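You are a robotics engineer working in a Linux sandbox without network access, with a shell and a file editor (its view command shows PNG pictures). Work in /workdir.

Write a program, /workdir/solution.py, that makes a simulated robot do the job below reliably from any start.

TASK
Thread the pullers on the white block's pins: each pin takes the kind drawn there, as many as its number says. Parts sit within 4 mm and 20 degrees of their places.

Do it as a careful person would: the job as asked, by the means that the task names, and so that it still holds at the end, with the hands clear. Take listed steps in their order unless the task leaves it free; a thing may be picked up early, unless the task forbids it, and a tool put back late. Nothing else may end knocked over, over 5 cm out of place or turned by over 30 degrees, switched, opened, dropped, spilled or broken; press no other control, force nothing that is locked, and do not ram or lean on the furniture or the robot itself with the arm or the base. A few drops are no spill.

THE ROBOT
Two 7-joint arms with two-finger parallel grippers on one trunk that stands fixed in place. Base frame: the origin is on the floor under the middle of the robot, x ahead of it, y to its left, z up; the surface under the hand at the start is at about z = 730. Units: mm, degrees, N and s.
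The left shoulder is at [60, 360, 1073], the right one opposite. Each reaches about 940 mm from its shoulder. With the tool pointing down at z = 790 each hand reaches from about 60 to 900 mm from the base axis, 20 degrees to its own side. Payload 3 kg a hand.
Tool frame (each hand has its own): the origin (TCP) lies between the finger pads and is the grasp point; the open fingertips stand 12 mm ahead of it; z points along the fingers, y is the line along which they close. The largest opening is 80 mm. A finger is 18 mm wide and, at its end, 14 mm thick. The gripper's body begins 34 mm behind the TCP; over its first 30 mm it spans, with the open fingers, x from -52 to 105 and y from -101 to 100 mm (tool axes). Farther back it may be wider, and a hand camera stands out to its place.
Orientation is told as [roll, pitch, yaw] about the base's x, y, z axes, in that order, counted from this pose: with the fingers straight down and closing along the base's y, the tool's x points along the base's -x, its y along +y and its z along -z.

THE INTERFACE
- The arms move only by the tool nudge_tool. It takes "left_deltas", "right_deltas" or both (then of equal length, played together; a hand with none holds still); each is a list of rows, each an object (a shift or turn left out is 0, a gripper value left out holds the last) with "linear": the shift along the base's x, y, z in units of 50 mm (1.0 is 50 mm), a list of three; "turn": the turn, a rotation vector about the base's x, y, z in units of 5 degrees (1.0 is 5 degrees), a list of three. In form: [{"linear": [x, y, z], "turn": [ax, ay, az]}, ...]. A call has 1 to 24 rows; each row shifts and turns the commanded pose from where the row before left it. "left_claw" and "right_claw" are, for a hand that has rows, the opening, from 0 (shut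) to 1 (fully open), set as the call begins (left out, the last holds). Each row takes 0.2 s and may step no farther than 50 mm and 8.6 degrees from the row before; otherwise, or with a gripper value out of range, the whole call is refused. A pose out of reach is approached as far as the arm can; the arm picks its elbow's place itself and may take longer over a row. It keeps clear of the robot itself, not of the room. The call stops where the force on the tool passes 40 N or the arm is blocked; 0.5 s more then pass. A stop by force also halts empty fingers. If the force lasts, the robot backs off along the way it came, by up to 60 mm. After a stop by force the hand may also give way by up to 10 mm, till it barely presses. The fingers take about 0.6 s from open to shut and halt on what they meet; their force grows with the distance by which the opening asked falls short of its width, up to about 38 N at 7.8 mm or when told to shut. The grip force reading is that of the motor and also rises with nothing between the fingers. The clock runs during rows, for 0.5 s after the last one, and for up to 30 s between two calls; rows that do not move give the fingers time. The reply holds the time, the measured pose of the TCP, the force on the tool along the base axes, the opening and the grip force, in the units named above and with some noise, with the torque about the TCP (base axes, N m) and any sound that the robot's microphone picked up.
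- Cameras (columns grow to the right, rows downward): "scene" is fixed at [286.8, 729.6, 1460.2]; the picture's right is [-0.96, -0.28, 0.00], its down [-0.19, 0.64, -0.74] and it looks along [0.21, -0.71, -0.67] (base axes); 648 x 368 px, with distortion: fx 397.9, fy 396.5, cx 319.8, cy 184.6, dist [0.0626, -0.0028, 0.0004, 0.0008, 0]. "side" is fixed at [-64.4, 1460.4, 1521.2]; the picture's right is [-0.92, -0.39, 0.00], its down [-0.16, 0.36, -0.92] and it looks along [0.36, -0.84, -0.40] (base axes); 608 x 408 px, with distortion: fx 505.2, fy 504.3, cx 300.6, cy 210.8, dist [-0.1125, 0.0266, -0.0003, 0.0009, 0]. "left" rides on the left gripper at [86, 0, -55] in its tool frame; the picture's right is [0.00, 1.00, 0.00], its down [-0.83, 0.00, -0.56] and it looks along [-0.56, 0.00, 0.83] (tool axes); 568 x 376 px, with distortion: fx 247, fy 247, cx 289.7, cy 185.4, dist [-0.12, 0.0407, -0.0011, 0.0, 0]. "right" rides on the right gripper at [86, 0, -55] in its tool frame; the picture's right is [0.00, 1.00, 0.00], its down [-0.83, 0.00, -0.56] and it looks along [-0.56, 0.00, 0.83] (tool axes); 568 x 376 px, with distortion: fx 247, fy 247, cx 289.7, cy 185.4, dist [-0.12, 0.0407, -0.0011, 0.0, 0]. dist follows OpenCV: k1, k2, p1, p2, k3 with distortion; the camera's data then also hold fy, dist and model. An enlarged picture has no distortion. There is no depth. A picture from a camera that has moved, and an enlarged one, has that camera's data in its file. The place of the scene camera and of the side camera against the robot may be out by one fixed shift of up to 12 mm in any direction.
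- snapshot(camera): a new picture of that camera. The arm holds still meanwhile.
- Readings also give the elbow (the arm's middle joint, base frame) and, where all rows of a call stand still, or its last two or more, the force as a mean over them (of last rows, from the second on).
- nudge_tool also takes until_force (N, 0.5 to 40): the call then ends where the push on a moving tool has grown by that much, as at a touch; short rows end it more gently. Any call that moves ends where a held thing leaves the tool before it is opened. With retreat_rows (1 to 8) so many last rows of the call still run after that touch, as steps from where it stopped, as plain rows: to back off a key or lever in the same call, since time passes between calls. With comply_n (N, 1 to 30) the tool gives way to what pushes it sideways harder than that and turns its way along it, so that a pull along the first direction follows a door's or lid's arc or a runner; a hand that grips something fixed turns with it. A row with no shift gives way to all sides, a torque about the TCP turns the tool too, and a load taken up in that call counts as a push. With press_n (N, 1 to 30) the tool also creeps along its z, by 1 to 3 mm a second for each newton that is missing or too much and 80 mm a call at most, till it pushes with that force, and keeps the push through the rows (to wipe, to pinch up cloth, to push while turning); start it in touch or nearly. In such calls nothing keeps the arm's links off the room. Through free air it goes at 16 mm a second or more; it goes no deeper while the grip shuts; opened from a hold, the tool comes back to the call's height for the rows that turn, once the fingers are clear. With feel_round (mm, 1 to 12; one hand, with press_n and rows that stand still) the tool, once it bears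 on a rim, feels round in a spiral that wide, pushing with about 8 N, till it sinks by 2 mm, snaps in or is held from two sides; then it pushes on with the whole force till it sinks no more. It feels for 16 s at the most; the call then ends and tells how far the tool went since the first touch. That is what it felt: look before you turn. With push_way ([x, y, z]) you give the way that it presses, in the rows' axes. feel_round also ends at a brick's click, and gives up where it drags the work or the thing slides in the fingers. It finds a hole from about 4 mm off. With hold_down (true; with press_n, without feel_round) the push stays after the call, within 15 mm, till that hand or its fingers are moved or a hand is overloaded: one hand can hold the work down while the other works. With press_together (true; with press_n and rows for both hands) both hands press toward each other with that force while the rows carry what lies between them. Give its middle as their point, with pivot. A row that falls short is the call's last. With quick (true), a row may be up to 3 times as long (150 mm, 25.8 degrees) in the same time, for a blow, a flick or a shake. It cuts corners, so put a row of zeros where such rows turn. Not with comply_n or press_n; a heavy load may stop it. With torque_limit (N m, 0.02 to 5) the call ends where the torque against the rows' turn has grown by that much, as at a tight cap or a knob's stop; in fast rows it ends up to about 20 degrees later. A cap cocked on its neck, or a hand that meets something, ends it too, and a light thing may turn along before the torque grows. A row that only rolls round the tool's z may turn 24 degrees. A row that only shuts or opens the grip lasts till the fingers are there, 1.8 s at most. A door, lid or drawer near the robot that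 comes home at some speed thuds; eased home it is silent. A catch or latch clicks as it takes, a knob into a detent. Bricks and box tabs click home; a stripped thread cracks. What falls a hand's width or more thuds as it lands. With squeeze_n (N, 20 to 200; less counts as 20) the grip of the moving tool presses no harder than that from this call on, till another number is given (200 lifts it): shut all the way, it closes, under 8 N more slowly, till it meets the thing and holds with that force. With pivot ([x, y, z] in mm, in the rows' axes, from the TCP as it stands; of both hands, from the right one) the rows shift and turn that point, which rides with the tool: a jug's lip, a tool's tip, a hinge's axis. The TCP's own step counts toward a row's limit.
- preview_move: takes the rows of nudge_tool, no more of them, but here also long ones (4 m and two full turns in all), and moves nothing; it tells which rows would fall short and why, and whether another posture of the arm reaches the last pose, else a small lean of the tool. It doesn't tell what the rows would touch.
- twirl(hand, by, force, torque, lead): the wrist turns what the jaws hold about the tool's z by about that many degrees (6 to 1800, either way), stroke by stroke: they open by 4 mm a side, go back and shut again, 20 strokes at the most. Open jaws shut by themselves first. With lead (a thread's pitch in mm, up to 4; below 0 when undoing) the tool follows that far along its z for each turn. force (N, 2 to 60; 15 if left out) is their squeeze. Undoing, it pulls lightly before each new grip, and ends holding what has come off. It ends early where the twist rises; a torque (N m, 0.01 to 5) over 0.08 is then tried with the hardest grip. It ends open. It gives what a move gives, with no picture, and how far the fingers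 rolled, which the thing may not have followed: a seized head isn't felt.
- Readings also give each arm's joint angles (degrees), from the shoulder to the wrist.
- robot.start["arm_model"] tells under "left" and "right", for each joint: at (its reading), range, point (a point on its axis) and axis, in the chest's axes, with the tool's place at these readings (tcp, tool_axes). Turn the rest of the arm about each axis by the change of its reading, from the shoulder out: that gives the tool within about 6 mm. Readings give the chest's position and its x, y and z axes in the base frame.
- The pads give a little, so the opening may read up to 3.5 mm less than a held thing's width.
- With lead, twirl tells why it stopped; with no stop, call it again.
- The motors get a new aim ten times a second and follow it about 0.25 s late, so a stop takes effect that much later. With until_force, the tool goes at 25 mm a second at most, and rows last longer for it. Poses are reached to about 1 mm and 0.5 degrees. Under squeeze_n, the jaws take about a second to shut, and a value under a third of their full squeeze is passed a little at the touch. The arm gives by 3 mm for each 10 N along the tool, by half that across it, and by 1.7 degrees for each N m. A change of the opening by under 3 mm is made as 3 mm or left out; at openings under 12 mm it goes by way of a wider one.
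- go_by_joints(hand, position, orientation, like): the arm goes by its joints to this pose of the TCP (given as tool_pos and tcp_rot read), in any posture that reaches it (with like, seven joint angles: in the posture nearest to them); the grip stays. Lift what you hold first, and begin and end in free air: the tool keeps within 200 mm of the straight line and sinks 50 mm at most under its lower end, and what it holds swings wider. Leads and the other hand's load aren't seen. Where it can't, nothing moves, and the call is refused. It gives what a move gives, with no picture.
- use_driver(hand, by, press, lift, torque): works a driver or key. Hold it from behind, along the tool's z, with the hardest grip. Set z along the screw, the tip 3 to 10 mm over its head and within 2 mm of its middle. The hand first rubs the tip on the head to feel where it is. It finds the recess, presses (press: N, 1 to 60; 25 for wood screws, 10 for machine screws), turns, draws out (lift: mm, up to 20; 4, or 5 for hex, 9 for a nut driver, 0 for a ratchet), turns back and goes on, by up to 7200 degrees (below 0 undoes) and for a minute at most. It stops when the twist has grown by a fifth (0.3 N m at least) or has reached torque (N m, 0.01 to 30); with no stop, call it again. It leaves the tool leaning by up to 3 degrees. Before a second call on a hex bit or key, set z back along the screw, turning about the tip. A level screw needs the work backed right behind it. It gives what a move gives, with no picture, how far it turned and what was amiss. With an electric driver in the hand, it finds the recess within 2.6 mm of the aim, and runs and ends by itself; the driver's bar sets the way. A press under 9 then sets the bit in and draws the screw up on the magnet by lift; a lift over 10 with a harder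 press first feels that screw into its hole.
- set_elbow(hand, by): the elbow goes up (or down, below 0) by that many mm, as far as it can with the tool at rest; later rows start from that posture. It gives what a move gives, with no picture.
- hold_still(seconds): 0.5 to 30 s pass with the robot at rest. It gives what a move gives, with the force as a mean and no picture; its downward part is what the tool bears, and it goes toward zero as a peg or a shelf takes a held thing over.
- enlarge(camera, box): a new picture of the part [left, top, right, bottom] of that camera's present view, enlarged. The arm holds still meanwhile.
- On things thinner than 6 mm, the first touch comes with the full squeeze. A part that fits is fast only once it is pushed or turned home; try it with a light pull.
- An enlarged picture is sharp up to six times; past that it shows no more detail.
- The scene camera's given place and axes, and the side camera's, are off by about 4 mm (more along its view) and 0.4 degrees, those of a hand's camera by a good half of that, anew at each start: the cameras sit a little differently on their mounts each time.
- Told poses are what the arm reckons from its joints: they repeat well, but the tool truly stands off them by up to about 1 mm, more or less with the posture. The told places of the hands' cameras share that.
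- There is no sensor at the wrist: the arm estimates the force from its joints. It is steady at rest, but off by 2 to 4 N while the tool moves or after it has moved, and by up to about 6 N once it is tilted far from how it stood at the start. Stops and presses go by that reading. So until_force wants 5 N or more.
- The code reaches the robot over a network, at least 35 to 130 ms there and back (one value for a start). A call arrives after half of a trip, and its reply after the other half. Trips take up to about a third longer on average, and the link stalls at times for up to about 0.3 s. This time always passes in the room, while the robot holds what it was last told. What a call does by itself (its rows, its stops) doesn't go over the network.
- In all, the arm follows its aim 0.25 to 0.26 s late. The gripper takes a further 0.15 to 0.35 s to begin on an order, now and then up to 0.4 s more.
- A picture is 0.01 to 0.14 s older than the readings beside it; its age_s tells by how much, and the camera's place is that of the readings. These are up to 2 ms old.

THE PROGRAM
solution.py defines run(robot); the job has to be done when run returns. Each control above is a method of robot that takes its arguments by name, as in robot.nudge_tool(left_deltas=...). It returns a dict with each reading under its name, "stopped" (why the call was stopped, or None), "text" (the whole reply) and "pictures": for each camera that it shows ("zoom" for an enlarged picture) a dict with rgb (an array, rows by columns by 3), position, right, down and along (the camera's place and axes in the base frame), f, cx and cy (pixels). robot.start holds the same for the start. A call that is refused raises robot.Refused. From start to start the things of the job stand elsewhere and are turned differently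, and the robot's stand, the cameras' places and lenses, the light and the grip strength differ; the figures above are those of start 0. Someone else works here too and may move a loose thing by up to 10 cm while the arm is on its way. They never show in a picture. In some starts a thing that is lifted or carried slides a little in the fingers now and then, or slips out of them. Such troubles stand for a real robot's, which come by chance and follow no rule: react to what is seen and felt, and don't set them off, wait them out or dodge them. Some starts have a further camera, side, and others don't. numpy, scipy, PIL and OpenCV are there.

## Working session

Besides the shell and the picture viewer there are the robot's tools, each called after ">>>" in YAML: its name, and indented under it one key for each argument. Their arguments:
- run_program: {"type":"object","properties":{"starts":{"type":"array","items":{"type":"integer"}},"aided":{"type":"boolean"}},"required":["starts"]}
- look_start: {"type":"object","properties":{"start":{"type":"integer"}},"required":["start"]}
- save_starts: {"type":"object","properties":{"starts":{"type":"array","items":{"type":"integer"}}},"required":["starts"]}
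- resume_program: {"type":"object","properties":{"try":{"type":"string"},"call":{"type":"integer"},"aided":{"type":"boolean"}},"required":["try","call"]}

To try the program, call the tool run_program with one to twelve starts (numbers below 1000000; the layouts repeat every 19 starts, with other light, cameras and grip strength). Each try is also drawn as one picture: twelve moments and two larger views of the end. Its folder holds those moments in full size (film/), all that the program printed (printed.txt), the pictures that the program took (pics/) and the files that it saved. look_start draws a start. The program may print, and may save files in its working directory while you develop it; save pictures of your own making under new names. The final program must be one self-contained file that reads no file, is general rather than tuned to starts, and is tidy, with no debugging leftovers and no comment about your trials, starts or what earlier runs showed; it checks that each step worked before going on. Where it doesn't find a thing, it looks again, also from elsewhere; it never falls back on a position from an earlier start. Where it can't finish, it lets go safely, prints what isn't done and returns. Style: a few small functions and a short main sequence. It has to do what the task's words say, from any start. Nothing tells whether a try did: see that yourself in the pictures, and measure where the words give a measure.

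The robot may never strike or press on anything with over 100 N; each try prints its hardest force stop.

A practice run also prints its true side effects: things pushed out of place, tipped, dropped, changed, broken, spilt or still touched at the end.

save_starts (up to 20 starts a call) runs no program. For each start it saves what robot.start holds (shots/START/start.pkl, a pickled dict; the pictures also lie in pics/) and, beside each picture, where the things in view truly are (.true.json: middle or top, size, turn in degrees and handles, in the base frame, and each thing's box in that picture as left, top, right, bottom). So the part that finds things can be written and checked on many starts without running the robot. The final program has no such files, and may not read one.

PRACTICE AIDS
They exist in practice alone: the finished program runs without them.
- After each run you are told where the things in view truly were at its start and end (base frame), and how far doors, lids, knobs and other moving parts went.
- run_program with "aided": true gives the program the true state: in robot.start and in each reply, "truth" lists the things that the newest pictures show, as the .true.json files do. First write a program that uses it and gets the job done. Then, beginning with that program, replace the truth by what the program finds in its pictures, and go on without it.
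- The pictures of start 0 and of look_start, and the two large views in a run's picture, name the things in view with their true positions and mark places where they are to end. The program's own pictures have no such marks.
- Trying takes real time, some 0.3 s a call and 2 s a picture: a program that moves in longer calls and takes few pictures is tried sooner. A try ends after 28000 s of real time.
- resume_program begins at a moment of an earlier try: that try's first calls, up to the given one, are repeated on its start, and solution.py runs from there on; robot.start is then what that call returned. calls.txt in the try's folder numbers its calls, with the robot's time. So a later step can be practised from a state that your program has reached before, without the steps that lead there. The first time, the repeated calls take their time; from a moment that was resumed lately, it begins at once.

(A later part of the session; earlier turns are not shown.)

View /workdir/v/b.png

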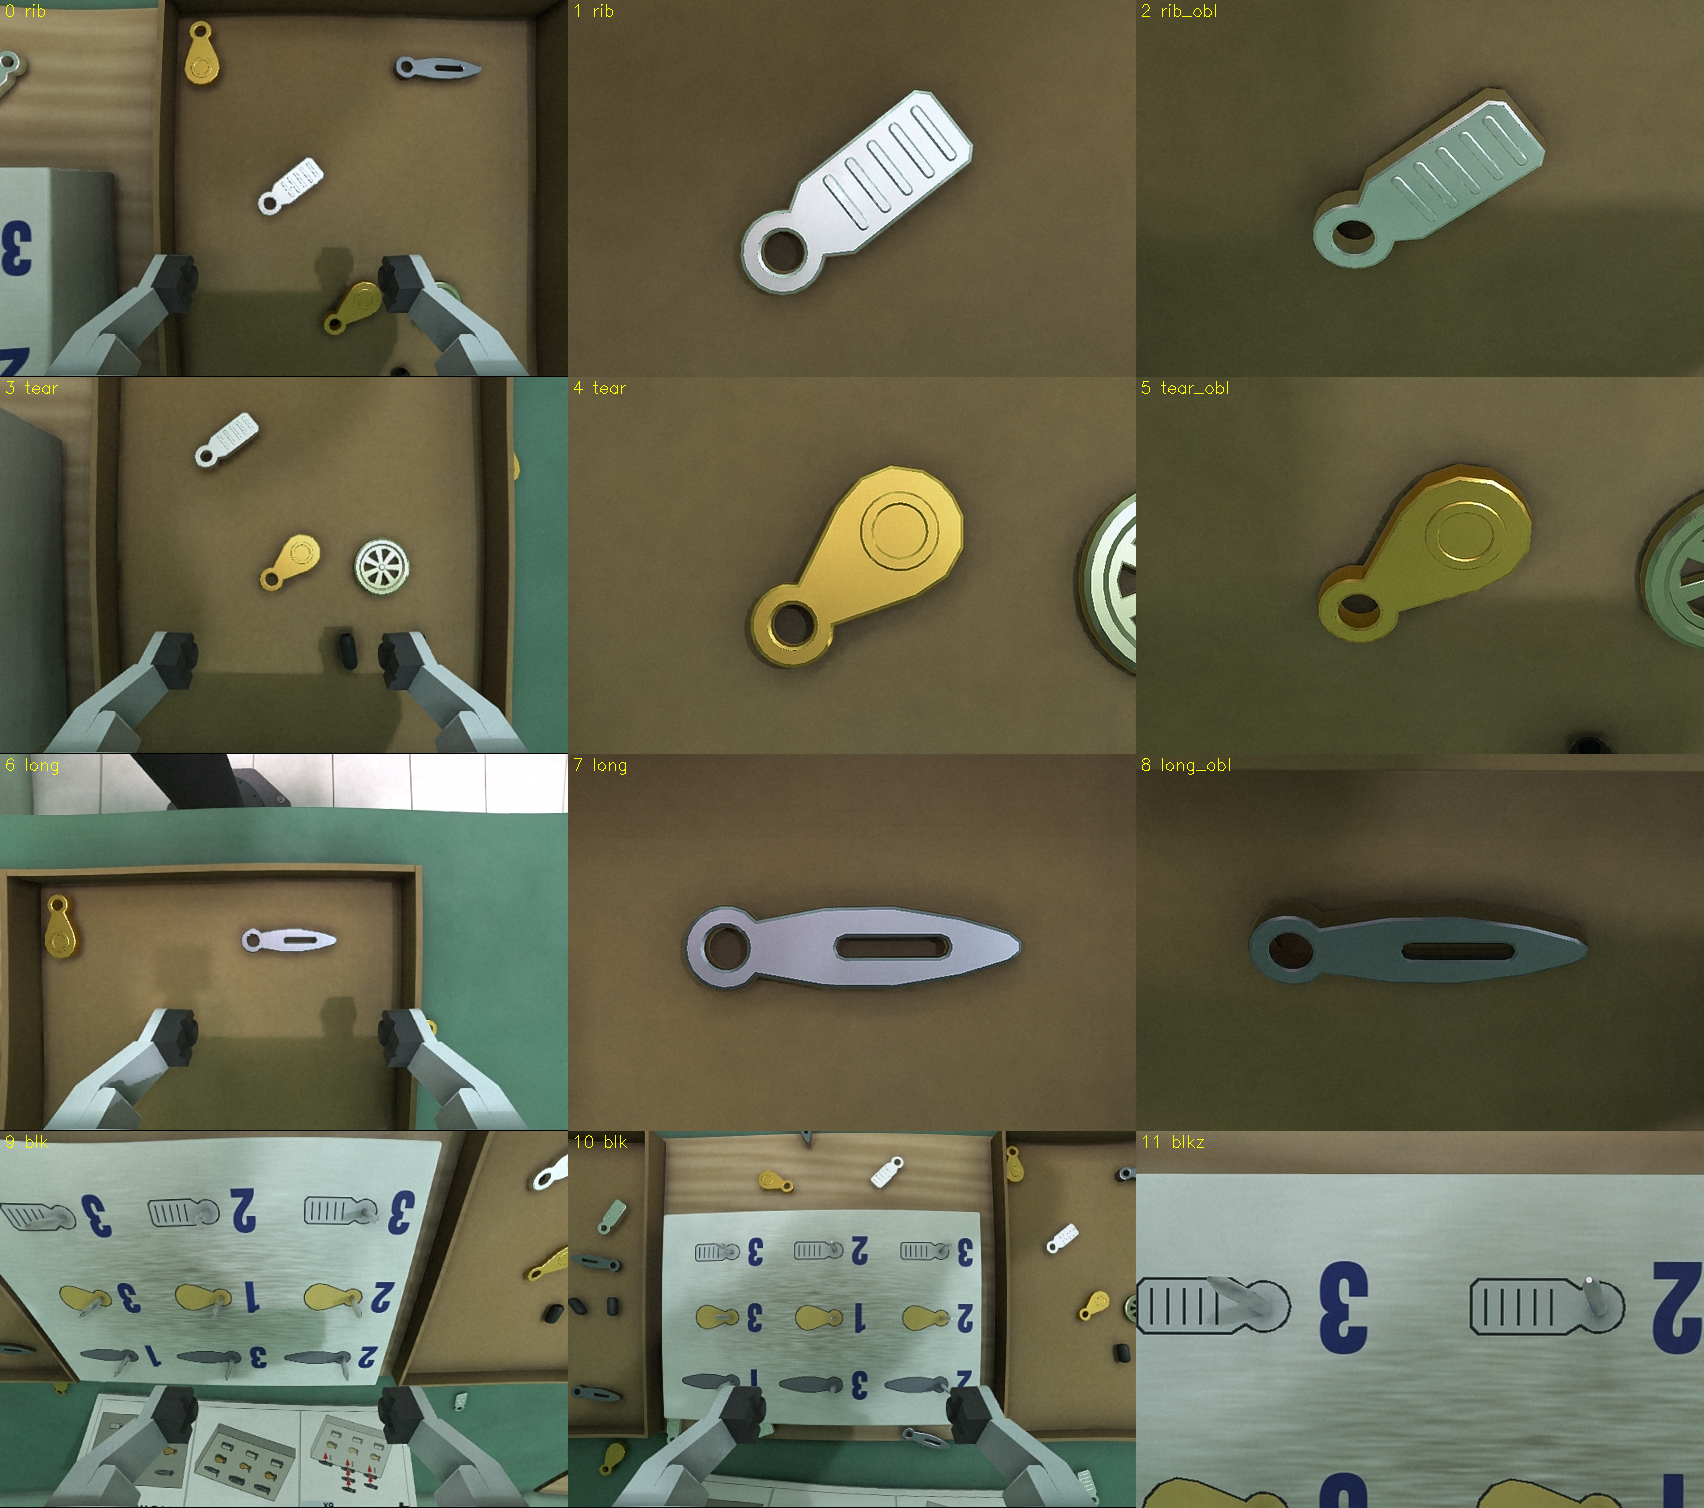

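View /workdir/v/a.png

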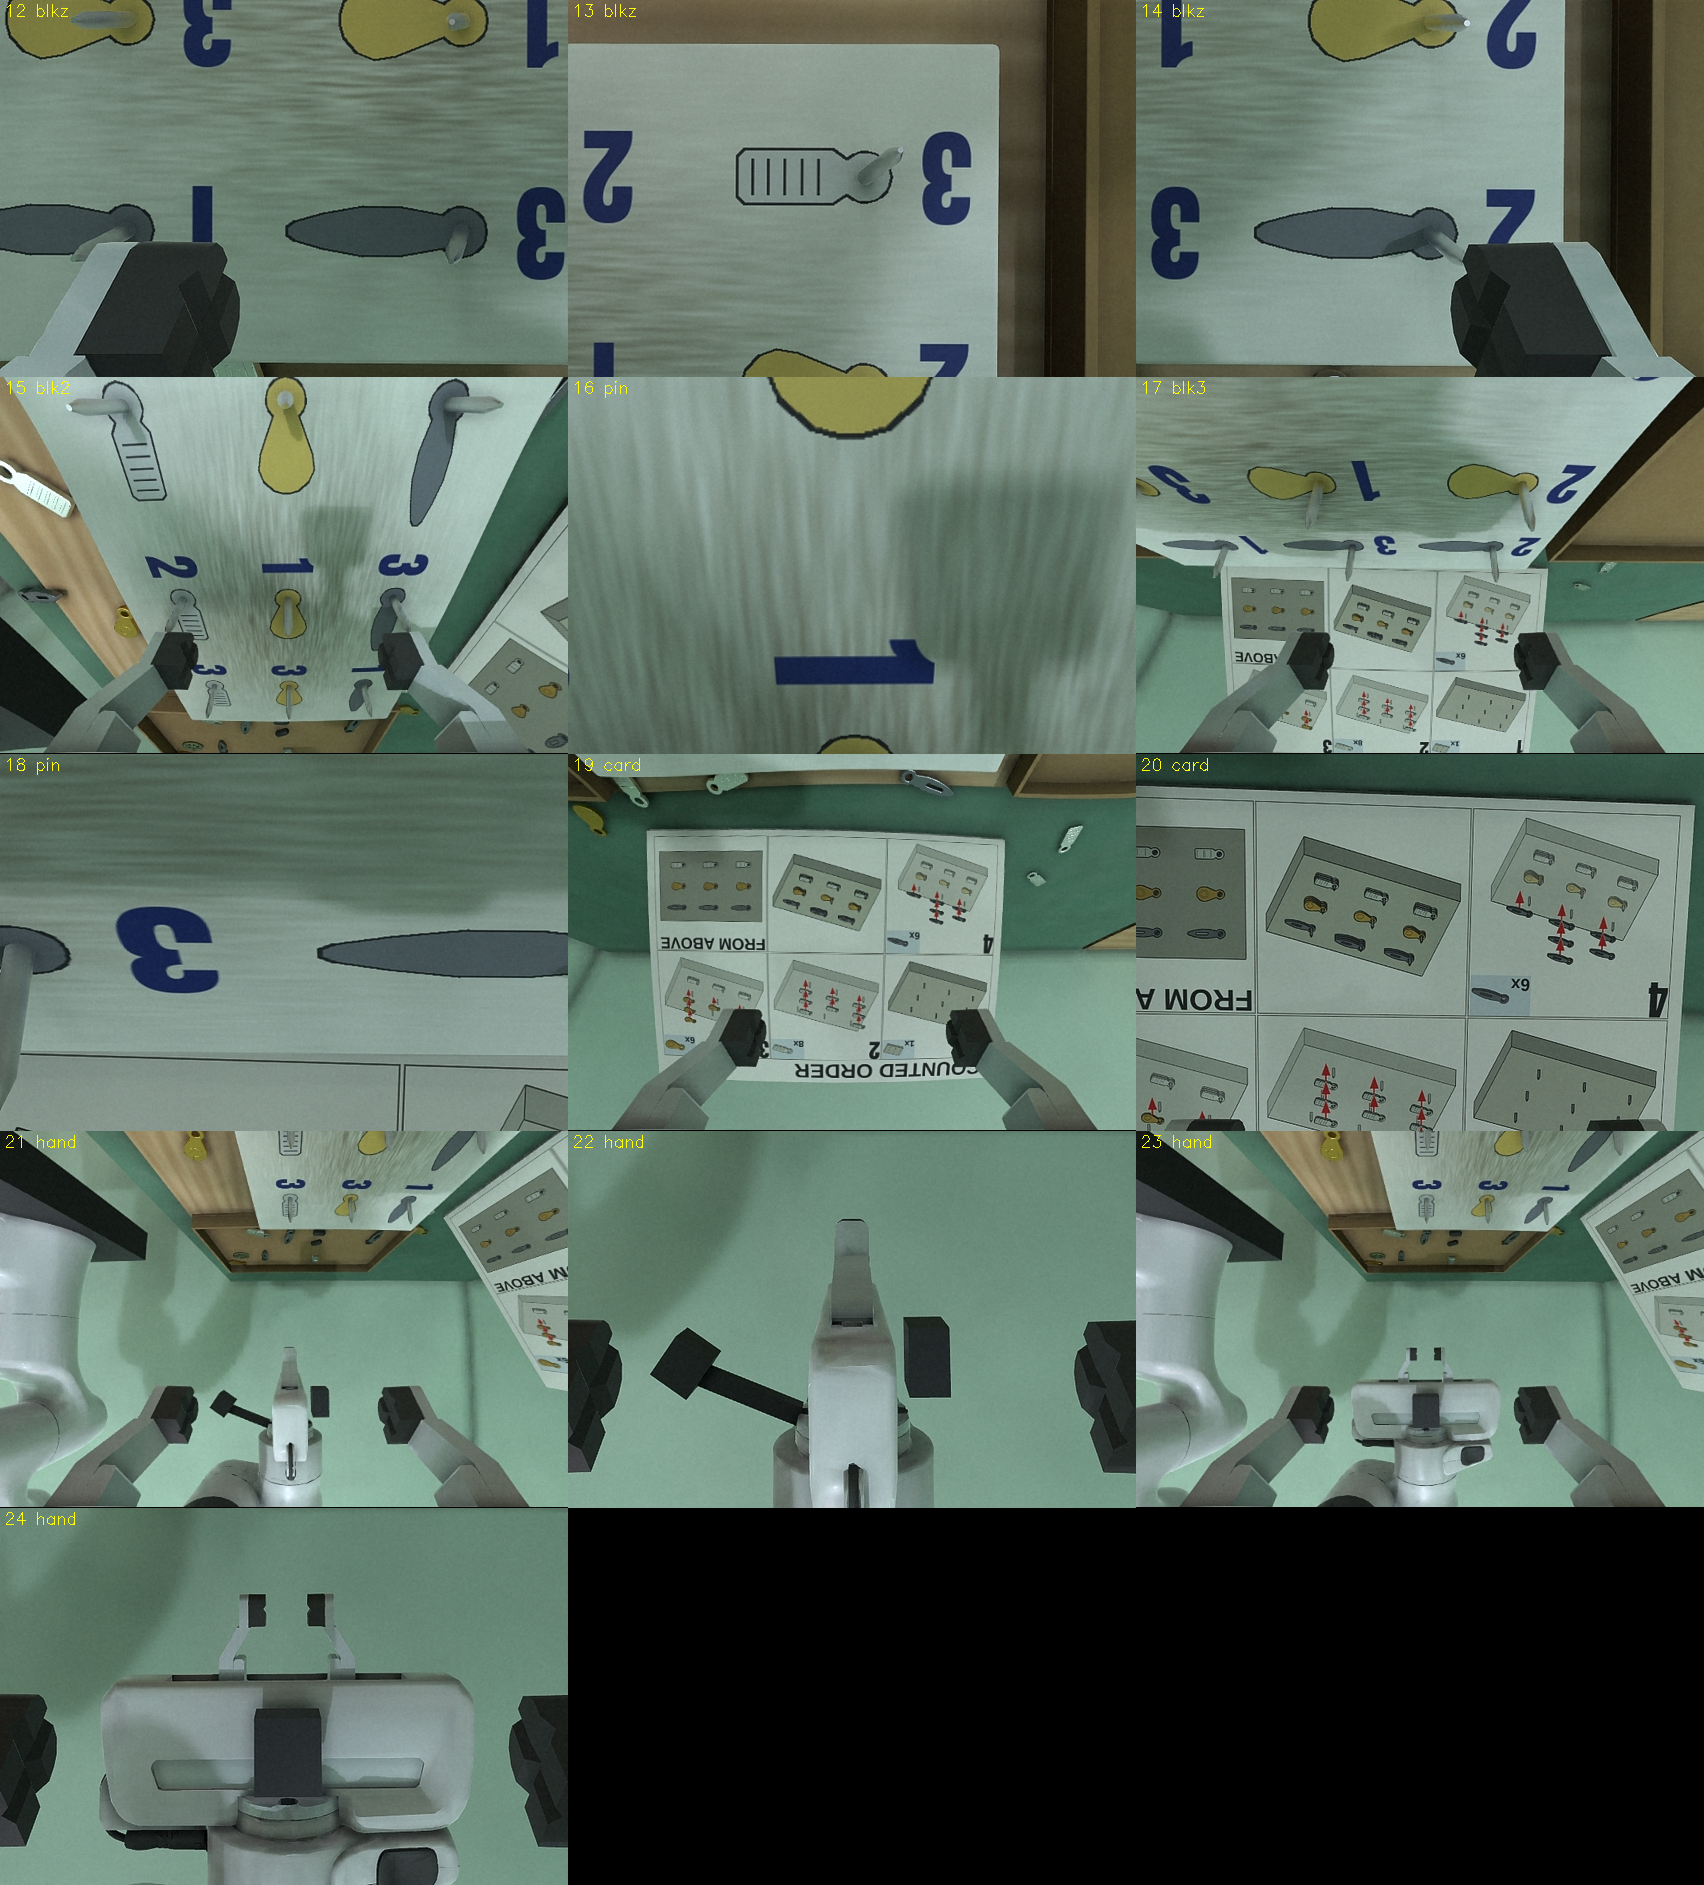

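```bash
cd /workdir; cat > dev/geo.py <<'EOF'
import numpy as np, cv2, pickle
def axes(p): return np.array([p['right'],p['down'],p['along']],float)
def project(p,P):
    q=(np.asarray(P,float)-p['position'])@axes(p).T
    x=q[...,0]/q[...,2]; y=q[...,1]/q[...,2]
    if 'dist' in p:
        k1,k2,p1,p2,k3=p['dist']; r2=x*x+y*y; g=1+k1*r2+k2*r2*r2+k3*r2**3
        x,y=x*g+2*p1*x*y+p2*(r2+2*x*x), y*g+p1*(r2+2*y*y)+2*p2*x*y
    return np.stack([p['f']*x+p['cx'],p.get('fy',p['f'])*y+p['cy']],-1)
def ray(p,uv):
    uv=np.asarray(uv,float).reshape(-1,1,2)
    K=np.array([[p['f'],0,p['cx']],[0,p.get('fy',p['f']),p['cy']],[0,0,1]])
    x=cv2.undistortPointsIter(uv,K,np.array(p.get('dist',[0]*5),float),None,None,(3,30,1e-9))[:,0]
    return np.c_[x,np.ones(len(x))]@axes(p)
def onplane(p,uv,z):
    d=ray(p,uv); return p['position']+d*((z-p['position'][2])/d[:,2])[:,None]
def rectify(p,c,yaw,w,h,res):
    a=np.radians(yaw); ex=np.array([np.cos(a),np.sin(a),0]); ey=np.array([-np.sin(a),np.cos(a),0])
    u=(np.arange(int(w*res))-w*res/2)/res; v=-(np.arange(int(h*res))-h*res/2)/res
    P=np.array(c)+u[None,:,None]*ex+v[:,None,None]*ey
    m=project(p,P).astype(np.float32)
    q=(P-p['position'])@axes(p).T
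    m[(q[...,2]<1)|(np.hypot(q[...,0],q[...,1])>1.9*q[...,2])]=-10
    return cv2.remap(p['rgb'],m[...,0],m[...,1],cv2.INTER_CUBIC)
def grid(im,w,h,res,step=5):
    im=im.copy()
    for x in np.arange(-(w//2//step)*step,w/2,step):
        X=int(round((x+w/2)*res)); im[::4,X]=(255,0,0); cv2.putText(im,str(int(x)),(X+2,12),0,.4,(255,255,0),1)
    for y in np.arange(-(h//2//step)*step,h/2,step):
        Y=int(round((h/2-y)*res)); 
        if Y<im.shape[0]: im[Y,::4]=(255,0,0); cv2.putText(im,str(int(y)),(2,Y-2),0,.4,(255,255,0),1)
    return im
def tri(obs):
    A=np.zeros((3,3));b=np.zeros(3)
    for p,uv in obs:
        d=ray(p,uv)[0]; d/=np.linalg.norm(d); M=np.eye(3)-np.outer(d,d); A+=M;b+=M@p['position']
    return np.linalg.solve(A,b)
EOF
cd dev; python3 -c "
from geo import *
L=pickle.load(open('../runs/003_start1/log.pkl','rb'))
out=[]
for i,eye,tail in [(1,(215,251),(378,118)),(4,(226,247),(372,109)),(7,(158,193),(453,193))]:
    p=L[i]['pic']; E,T=onplane(p,[eye,tail],747.5)
    yaw=np.degrees(np.arctan2(*(T-E)[1::-1])); print(E,T,yaw,np.linalg.norm(T-E),p['position'],p['f'])
    a=np.radians(yaw)
    im=rectify(p,E+20*np.array([np.cos(a),np.sin(a),0]),yaw,70,28,20)
    out.append(grid(im,70,28,20))
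cv2.imwrite('../v/a.png',np.vstack(out)[...,::-1])
"
```

```text
[465.5569321 119.1035738 747.5      ] [444.09686445 145.36783148 747.5       ] 129.25166016672856 33.916747122379824 [455.4 130.1 887.7] 869.7
[537.54551048 157.55050111 747.5       ] [515.4037214  181.15856793 747.5       ] 133.1643050759151 32.366643975143695 [527.1 167.5 887.1] 866.4
[384.5889042  200.59256101 747.5       ] [384.51141152 248.40687524 747.5       ] 90.09285921640891 47.81437702020308 [383.1 222.  888. ] 866.8
```

View /workdir/v/a.png

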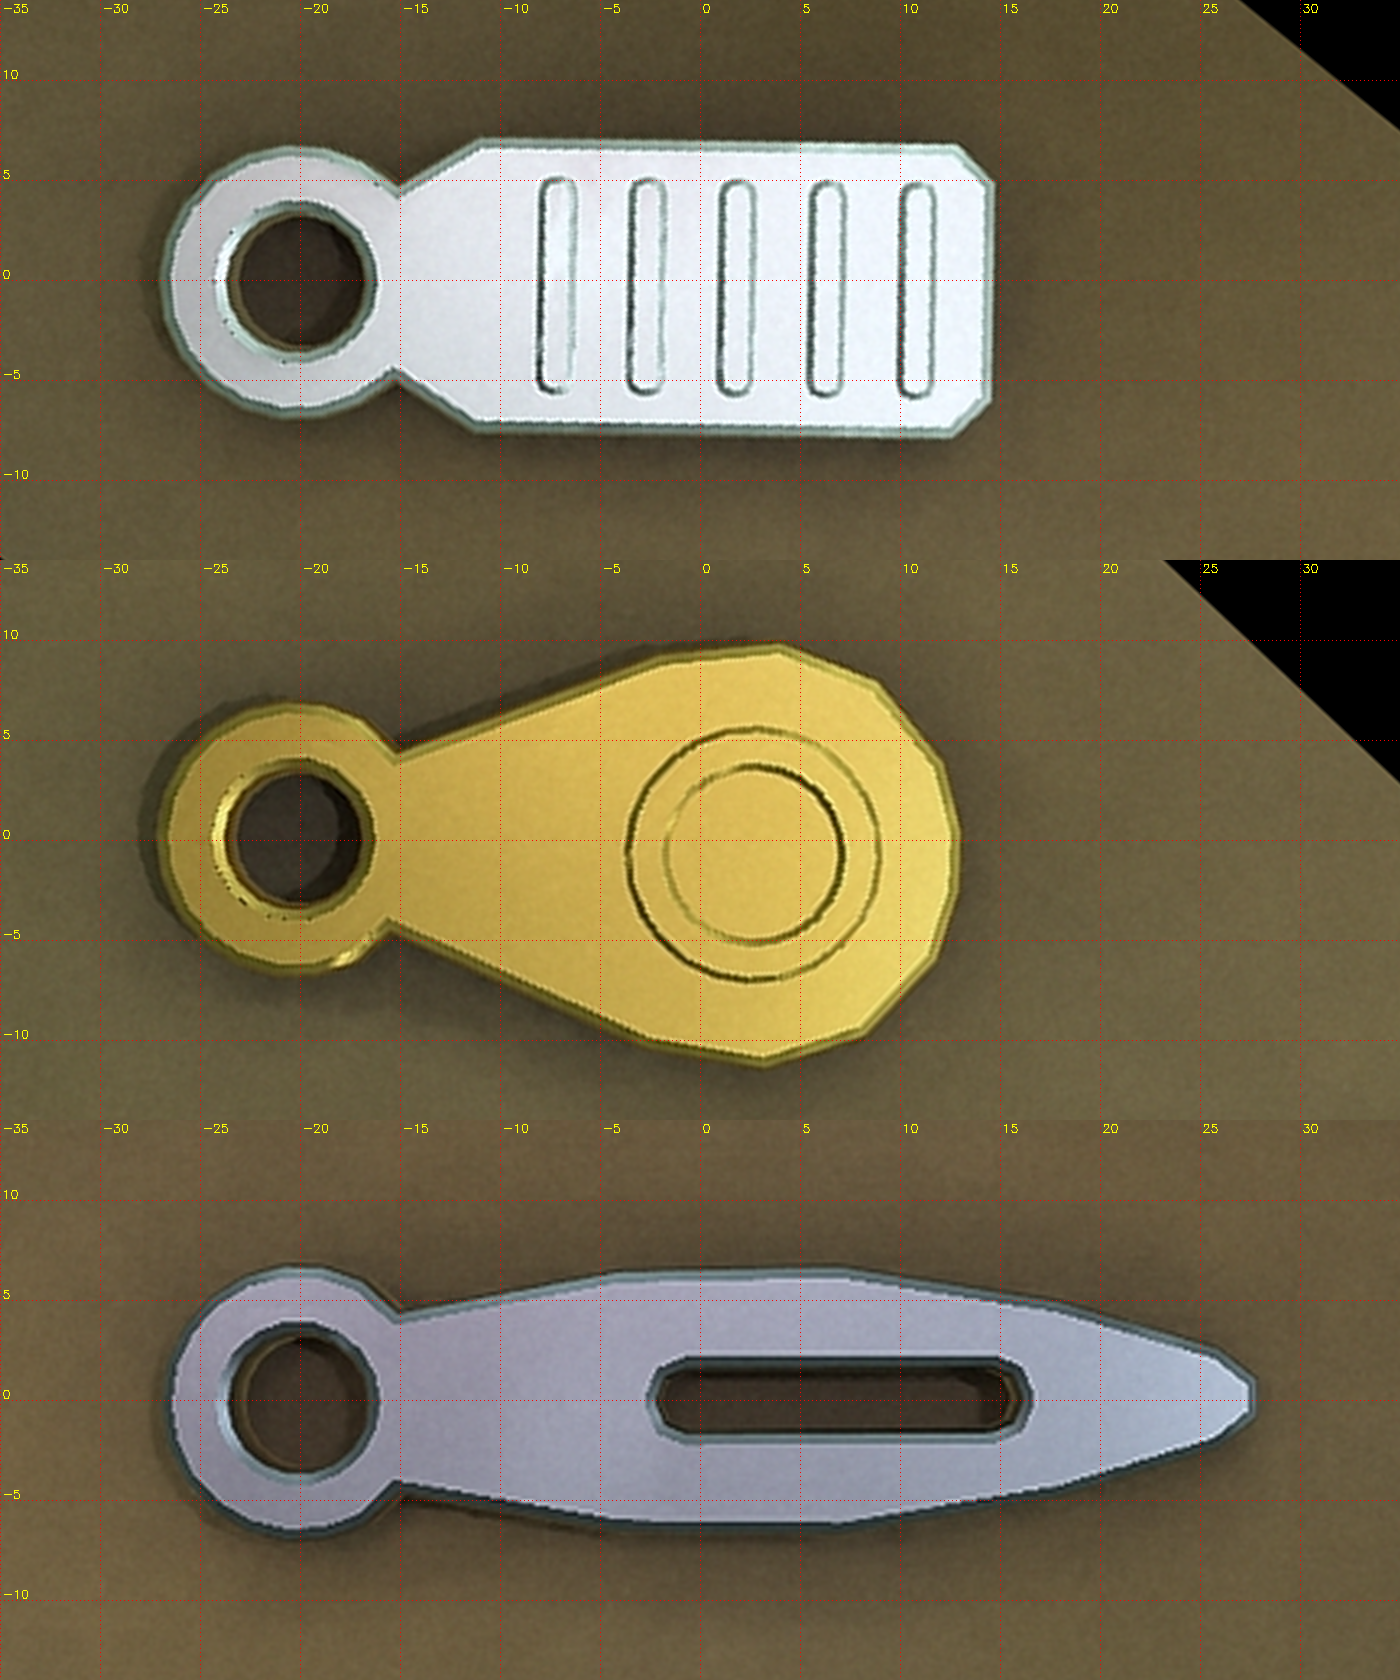

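```bash
cd /workdir/dev; python3 -c "
from geo import *
from scipy import ndimage as ndi
L=pickle.load(open('../runs/003_start1/log.pkl','rb'))
def blue(im):
    f=im.astype(np.float32)+8; return np.clip((f[...,2]-(f[...,0]+f[...,1])/2)/f.sum(2),0,1)
for a,b in [(10,15),(10,9),(10,17),(9,15)]:
  best=[]
  for z in np.arange(770,795,1.):
    A=blue(rectify(L[a]['pic'],[540,-100,z],-90,300,220,2)); Bb=blue(rectify(L[b]['pic'],[540,-100,z],-90,300,220,2))
    r=cv2.matchTemplate(A,Bb[20:-20,20:-20],cv2.TM_CCORR_NORMED); _,m,_,loc=cv2.minMaxLoc(r)
    best.append((round(m,3),z,loc))
  print(a,b,sorted(best)[-3:])
"

```

```text
10 15 [(0.78, np.float64(782.0), (17, 18)), (0.788, np.float64(784.0), (21, 18)), (0.79, np.float64(783.0), (19, 18))]
10 9 [(0.933, np.float64(783.0), (20, 22)), (0.934, np.float64(784.0), (20, 21)), (0.936, np.float64(785.0), (21, 20))]
10 17 [(0.696, np.float64(784.0), (20, 23)), (0.711, np.float64(786.0), (21, 18)), (0.72, np.float64(785.0), (21, 21))]
9 15 [(0.761, np.float64(781.0), (17, 13)), (0.761, np.float64(783.0), (19, 16)), (0.765, np.float64(782.0), (18, 14))]
```

```bash
cd /workdir/dev; python3 -c "
from geo import *
L=pickle.load(open('../runs/003_start1/log.pkl','rb'))
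im=rectify(L[10]['pic'],[540,-100,784],-90,340,260,4.5)
cv2.imwrite('../v/a.png',grid(im,340,260,4.5,20)[...,::-1])
# vertical sections through pins
p=L[18]['pic']
print(p['position'])
"

```

```text
[458.9 -59.9 865. ]
```

View /workdir/v/a.png

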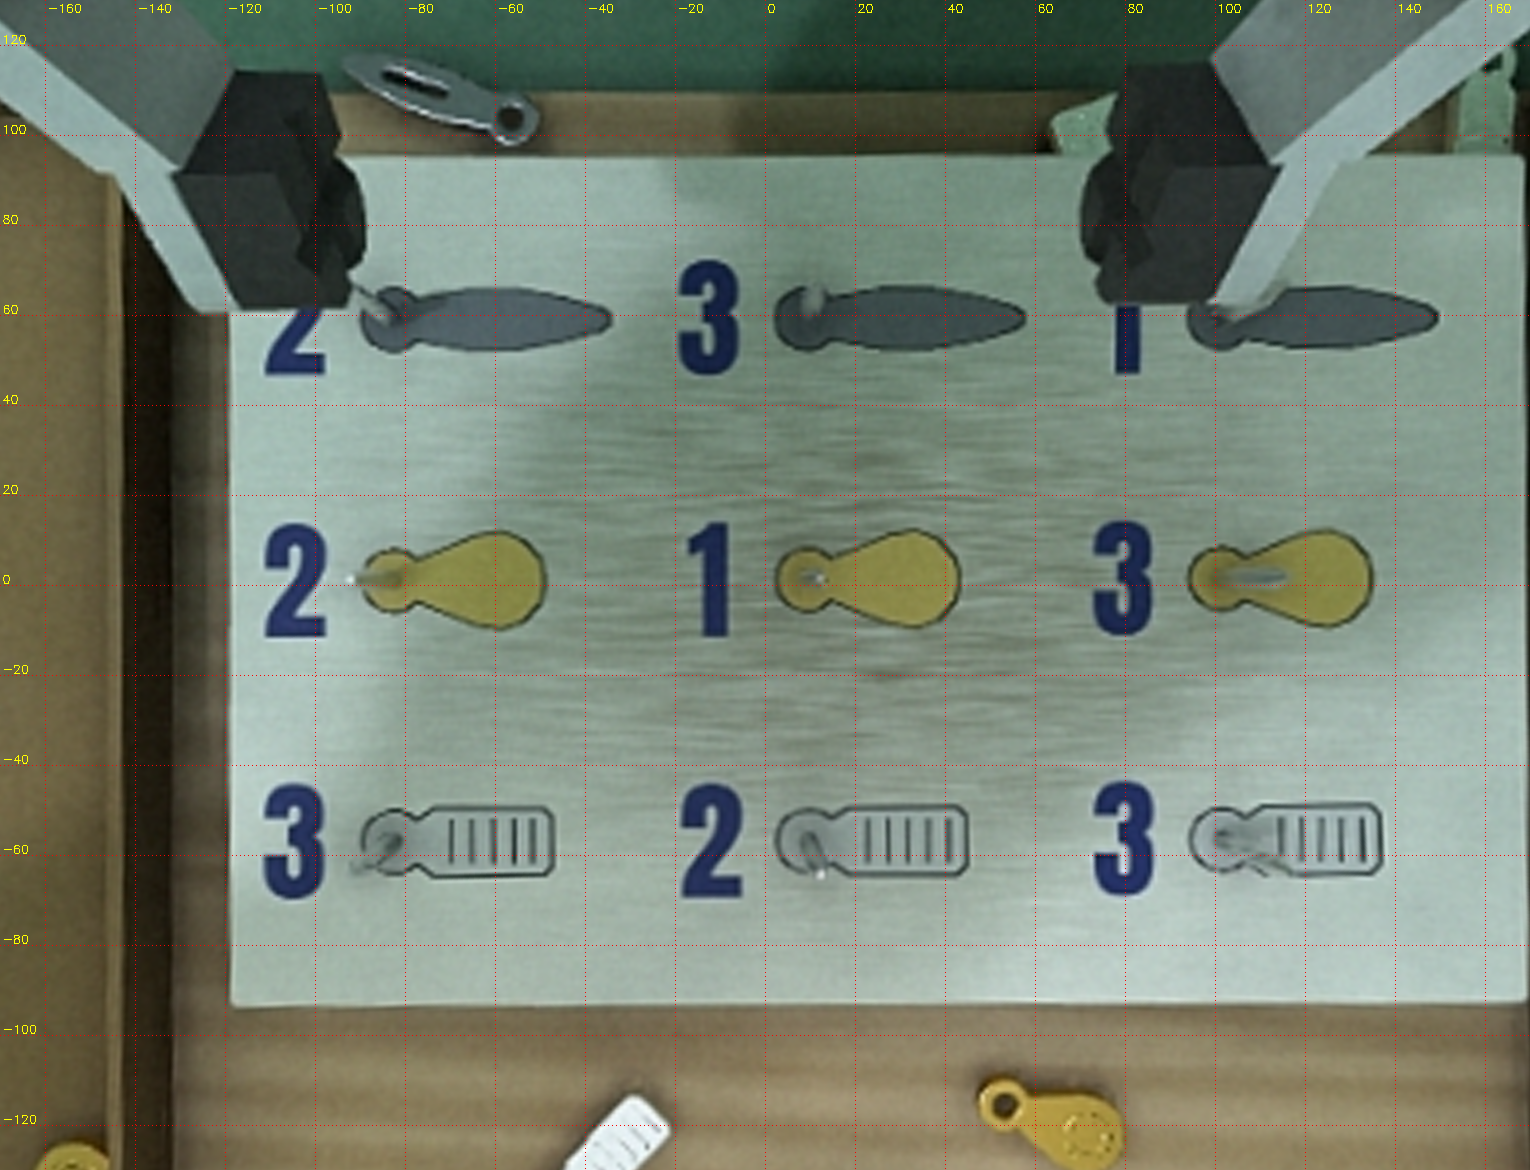

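```bash
cd /workdir/dev; python3 -c "
from geo import *
import json,glob
L=pickle.load(open('../runs/003_start1/log.pkl','rb'))
S=pickle.load(open('../shots/1/start.pkl','rb'))['pictures']
p=L[19]['pic']
print(onplane(p,[(80,77),(437,86)],731))
sc=S['scene']
print(tri([(p,(80,77)),(sc,(190,185))]),tri([(p,(437,86)),(sc,(263,280))]))
print(tri([(p,(420,331)),(sc,(185,290))]),tri([(p,(93,318)),(sc,(78,163))]))
P=[]
for s in range(19):
    th={}
    for f in glob.glob(f'../shots/{s}/pics/*.true.json'):
        for t in json.load(open(f))['things']: th[tuple(t['centre'])]=t
    a=np.array(list(th)); print(s,a.min(0),a.max(0),[ (t['centre'][:2],t['yaw']) for t in th.values() if t['name'][0]=='l'])
# hand
def vrect(p,c,ex,w,h,res):
    u=(np.arange(int(w*res))-w*res/2)/res; v=-(np.arange(int(h*res))-h*res/2)/res
    Q=np.array(c)+u[None,:,None]*np.array(ex)+v[:,None,None]*np.array([0,0,1.])
    m=project(p,Q).astype(np.float32)
    return grid(cv2.remap(p['rgb'],m[...,0],m[...,1],cv2.INTER_CUBIC),w,h,res,10)
print(L[22]['pic']['position'],L[22]['r']['right_tool_pos'],L[24]['r']['right_tool_pos'])
a=vrect(L[22]['pic'],[480.1,-329.6,1000],[1,0,0],260,160,5)
b=vrect(L[24]['pic'],[479.9,-330,1000],[1,0,0],260,160,5)
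cv2.imwrite('../v/a.png',np.vstack([a,b])[...,::-1])
"

```

```text
[[ 724.93662141 -326.8989365   731.        ]
 [ 744.17878389  101.05229669  731.        ]]
[ 692.16719327 -284.56675668  772.58062935] [737.92793471  90.61113152 741.69701431]
[ 886.24863747   89.01253405 1003.26279905] [ 873.12680066 -337.00826099  993.08590067]
0 [ 425. -475.  732.] [796. 365. 745.] [([727.0, -329.0], 82.0), ([532.0, -421.0], 84.0)]
1 [ 367. -514.  732.] [811. 312. 745.] [([627.0, -379.0], 82.0), ([432.0, -471.0], 84.0)]
2 [ 426. -412.  732.] [872. 416. 745.] [([727.0, -279.0], 82.0), ([532.0, -371.0], 84.0)]
3 [ 466. -421.  732.] [790. 294. 745.] [([727.0, -329.0], 82.0), ([532.0, -421.0], 84.0)]
4 [ 424. -307.  732.] [861. 419. 745.] [([727.0, -179.0], 82.0), ([532.0, -271.0], 84.0)]
5 [ 394. -387.  737.] [741. 321. 745.] [([677.0, -279.0], 82.0), ([482.0, -371.0], 84.0), ([433.0, 321.0], 90.0)]
6 [ 380. -364.  732.] [736. 465. 745.] [([677.0, -229.0], 82.0), ([482.0, -321.0], 84.0)]
7 [ 402. -563.  732.] [754. 315. 745.] [([677.0, -379.0], 82.0), ([482.0, -471.0], 84.0)]
8 [ 398. -424.  732.] [753. 326. 745.] [([677.0, -279.0], 82.0), ([482.0, -371.0], 84.0), ([433.0, 321.0], 90.0)]
9 [ 472. -471.  732.] [849. 312. 745.] [([777.0, -379.0], 82.0), ([582.0, -471.0], 84.0)]
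10 [ 421. -421.  732.] [790. 315. 745.] [([727.0, -329.0], 82.0), ([532.0, -421.0], 84.0)]
11 [ 488. -515.  732.] [843. 356. 745.] [([757.0, -329.0], 82.0), ([562.0, -421.0], 84.0)]
12 [ 430. -423.  732.] [842. 350. 745.] [([727.0, -279.0], 82.0), ([532.0, -371.0], 84.0)]
13 [ 401. -321.  732.] [786. 406. 745.] [([677.0, -229.0], 82.0), ([482.0, -321.0], 84.0)]
14 [ 471. -523.  732.] [787. 309. 745.] [([727.0, -379.0], 82.0), ([532.0, -471.0], 84.0)]
15 [ 478. -362.  732.] [880. 404. 745.] [([777.0, -229.0], 82.0), ([582.0, -321.0], 84.0)]
16 [ 401. -463.  732.] [758. 365. 745.] [([677.0, -329.0], 82.0), ([482.0, -421.0], 84.0)]
17 [ 376. -414.  732.] [814. 466. 745.] [([677.0, -229.0], 82.0), ([482.0, -321.0], 84.0)]
18 [ 410. -414.  732.] [760. 374. 745.] [([677.0, -229.0], 82.0), ([482.0, -321.0], 84.0)]
[480.2  16.8 919.8] [479.8, -330.1, 940.2] [479.9, -330.0, 939.9]
```

View /workdir/v/a.png

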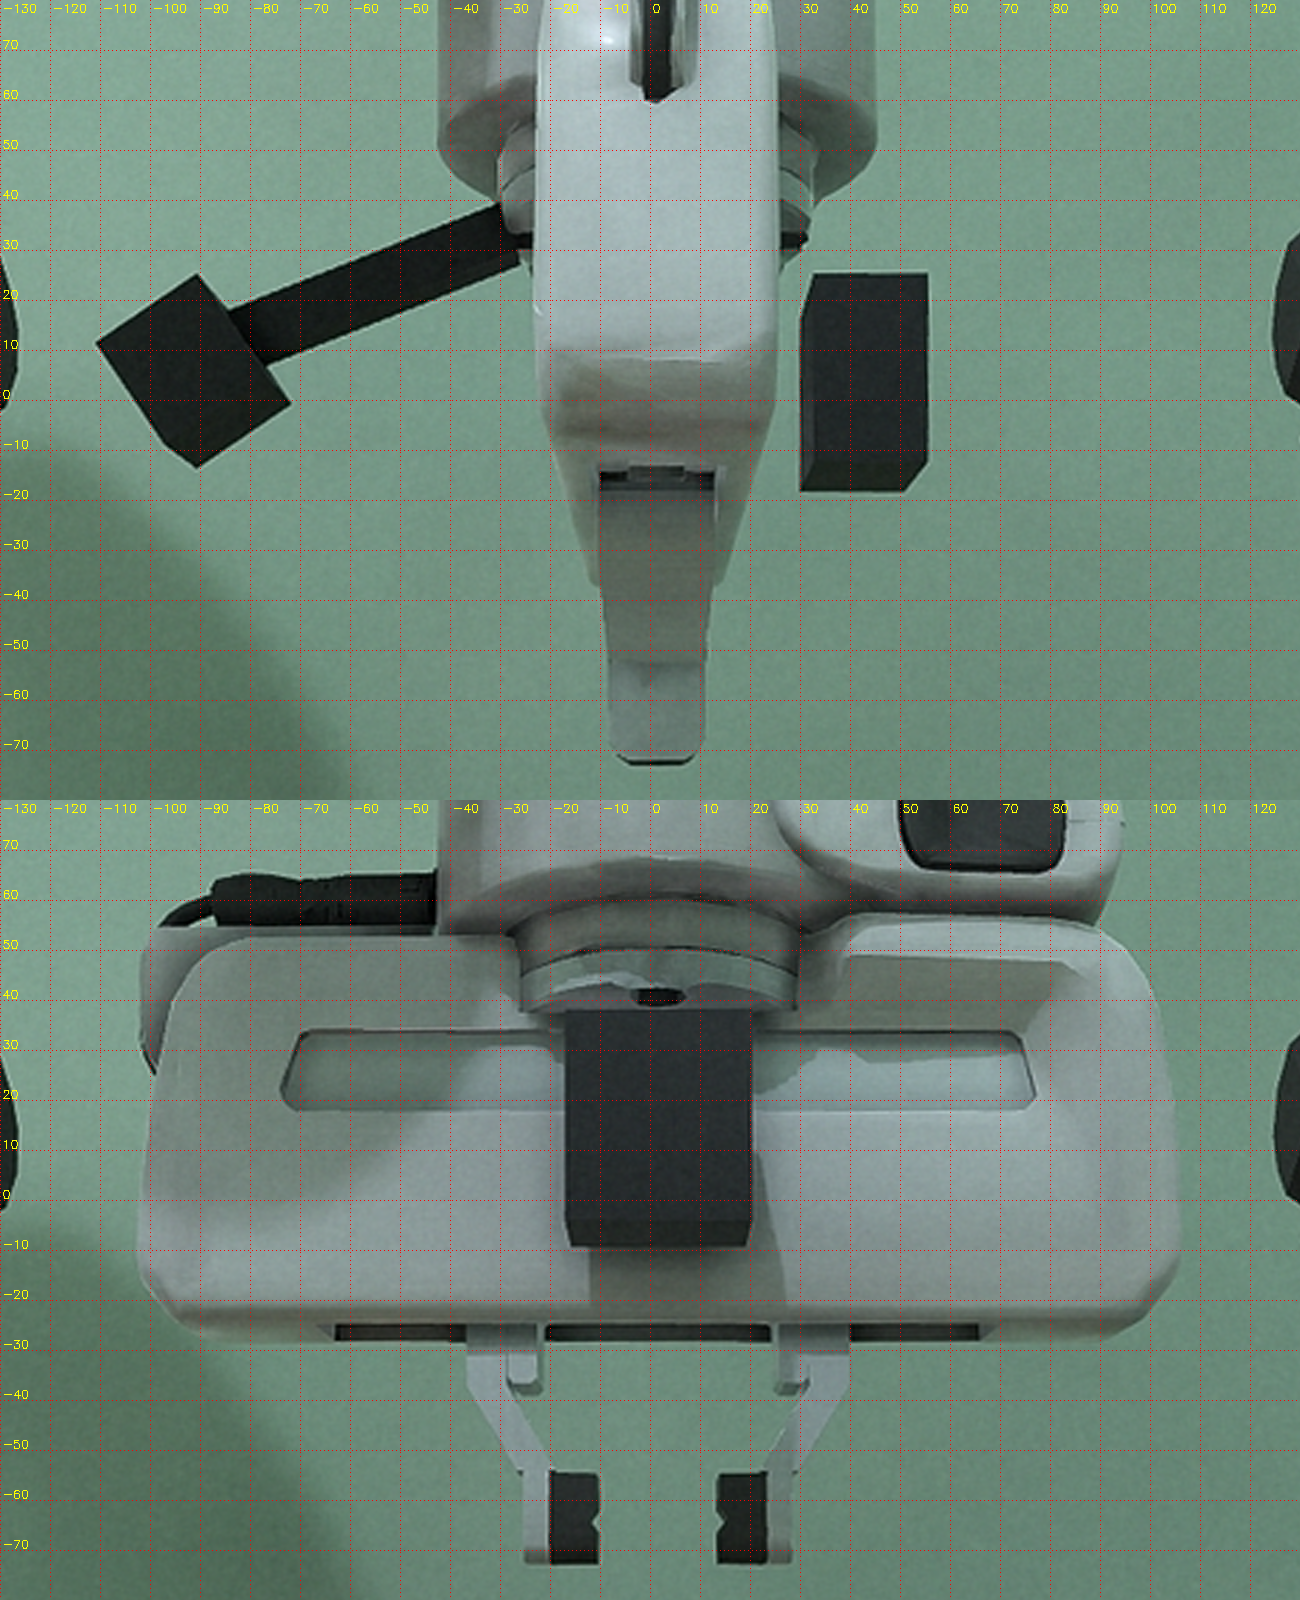

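```bash
cd /workdir; cat > dev/head2.py <<'EOF'
import numpy as np, pickle, json, time, cv2
from scipy.spatial.transform import Rotation as Rot
LOG=[]
DOWN=np.diag([-1.,1,-1])
SH={'left':np.array([60,360,1073.]),'right':np.array([60,-360,1073.])}
SG={'left':1,'right':-1}
CAM=np.array([86,0,-55.]); CAX=np.array([[0,1,0],[-.827,0,-.562],[-.562,0,.827]])
def ori(yaw,tilt=(0,0)):
    return (Rot.from_rotvec([tilt[0],tilt[1],0],degrees=True)*Rot.from_euler('z',yaw,degrees=True))
def lean(yaw,pitch,roll=0):
    a=np.radians(yaw); return pitch*np.array([-np.sin(a),np.cos(a)])+roll*np.array([np.cos(a),np.sin(a)])
def reach(h,p,yaw,tilt):
    z=ori(yaw,tilt).apply([0,0,-1]); F=np.array(p)-207*z-SH[h]
    al=F@z; rad=np.linalg.norm(F-al*z)
    az=np.degrees(np.arctan2(F[1],F[0]))
    return np.hypot(al,rad-88), SG[h]*(yaw-az)
class B:
    def __init__(s,robot):
        s.robot=robot; s.r=robot.start; s.yaw={'left':0.,'right':0.}
    def pose(s,h):
        R=Rot.from_euler('xyz',s.r[h+'_tcp_rot'],degrees=True)
        z=R.apply([0,0,1]); ax=np.cross([0,0,1],z); n=np.linalg.norm(ax)
        tilt=(ax/max(n,1e-9)*np.degrees(np.arctan2(n,z[2])))[:2]
        y=(ori(0,tilt).inv()*R).as_rotvec(degrees=True)[2]
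        s.yaw[h]+=(y-s.yaw[h]+180)%360-180
        return np.array(s.r[h+'_tool_pos']),s.yaw[h],tilt
    def rows(s,a,b,mm=45,deg=8):
        n=int(max(1,np.ceil(np.linalg.norm(b[0]-a[0])/mm),np.ceil(np.hypot(b[1]-a[1],np.linalg.norm(b[2]-a[2]))/deg)))
        R=[ori(a[1]+(b[1]-a[1])*k/n,a[2]+(b[2]-a[2])*k/n) for k in range(n+1)]
        return [{'linear':((b[0]-a[0])/n/50).tolist(),'turn':((R[k+1]*R[k].inv()).as_rotvec(degrees=True)/5).tolist()} for k in range(n)]
    def go(s,h,p,yaw,tilt=(0,0),mm=45,still=0,quiet=False,**kw):
        rows=s.rows(s.pose(h),(np.array(p,float),yaw,np.array(tilt,float)),mm)+[{}]*still
        for i in range(0,len(rows),20):
            s.r=r=s.robot.nudge_tool(**{h+'_deltas':rows[i:i+20]},**kw); s.pose(h)
        if not quiet: print(h,np.round(p,1),round(yaw,1),np.round(tilt,1),np.round(reach(h,p,yaw,tilt)),'->',r[h+'_tool_pos'],round(s.yaw[h],1),r[h+'_force'],r[h+'_finger_gap'],r[h+'_finger_force'],r[h+'_joint angles'],r['stopped'],[l for l in r['text'].split('\n') if 'reach' in l or 'sound' in l or 'hear' in l])
        return r
    def log(s,a,cam,key,tag):
        p=a['pictures'][key]
        LOG.append(dict(tag=tag,cam=cam,pic=p,r={k:v for k,v in s.r.items() if k not in('pictures','truth')},truth=a.get('truth')))
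        return p
    def snap(s,cam,tag=''): return s.log(s.robot.snapshot(camera=cam),cam,cam,tag)
    def zoom(s,cam,box,tag=''): return s.log(s.robot.enlarge(camera=cam,box=[int(x) for x in box]),cam,'zoom',tag)
    def zoom_at(s,h,P,half_mm,tag=''):
        p,yaw,tilt=s.pose(h); M=ori(yaw,tilt).as_matrix()@DOWN
        q=CAX@M.T@(np.array(P)-p-M@CAM); x=q[:2]/q[2]; r2=x@x; x=x*(1-.12*r2+.04*r2*r2)
        u=x*247+[289.7,185.4]; w=half_mm/q[2]*247
        return s.zoom(h,[max(0,u[0]-w),max(0,u[1]-w*.66),min(568,u[0]+w),min(376,u[1]+w*.66)],tag)
    def over(s,h,C,pitch=15,yaws=(-180,-90,0,90,180)):
        best=None
        for yaw in yaws:
            t=lean(yaw,pitch); p=np.array(C)-ori(yaw,t).as_matrix()@DOWN@CAM
            d,q7=reach(h,p,yaw,t)
            c=abs(yaw-s.yaw[h])+20*(max(0,d-690)+max(0,280-d))+20*(max(0,q7-105)+max(0,-195-q7))
            if best is None or c<best[0]: best=(c,p,yaw,t)
        return s.go(h,*best[1:])
    def save(s): pickle.dump(LOG,open('log.pkl','wb'))
EOF
cat dev/head2.py > solution.py; cat >> solution.py <<'EOF'
def run(robot):
    b=B(robot)
    L=[t['centre'] for t in robot.start['truth'] if t['name'][0]=='l' and t['yaw']==82]
    bx,by=L[0][0]-86,L[0][1]+254
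    print('block',bx,by)
    b.go('right',[430,-480,1060],0)
    a=robot.preview_move(left_deltas=[{'linear':[9,0,0]},{'linear':[-9,0,0]},{'turn':[0,0,34]}]); print({k:v for k,v in a.items() if k!='truth'})
    a=robot.preview_move(left_deltas=[{'linear':[1,0,0]}]); print({k:v for k,v in a.items() if k!='truth'})
    for h in ('left','right'):
        sg=SG[h]
        for dx,dy in [(-170,400),(-170,135),(0,135),(170,135),(170,400),(0,400)]:
            P=np.array([bx+dx,by+sg*dy,735])
            b.over(h,[P[0],P[1],1110],yaws=(0,) if dx<0 else (-180*sg,))
            b.zoom_at(h,P,190,'survey')
            if dy==135 and dx>=0: b.snap(h,'wide')
        b.go(h,[430,480*sg,1060],-90*sg)
    b.save()
EOF
```

```text
(no output)
```

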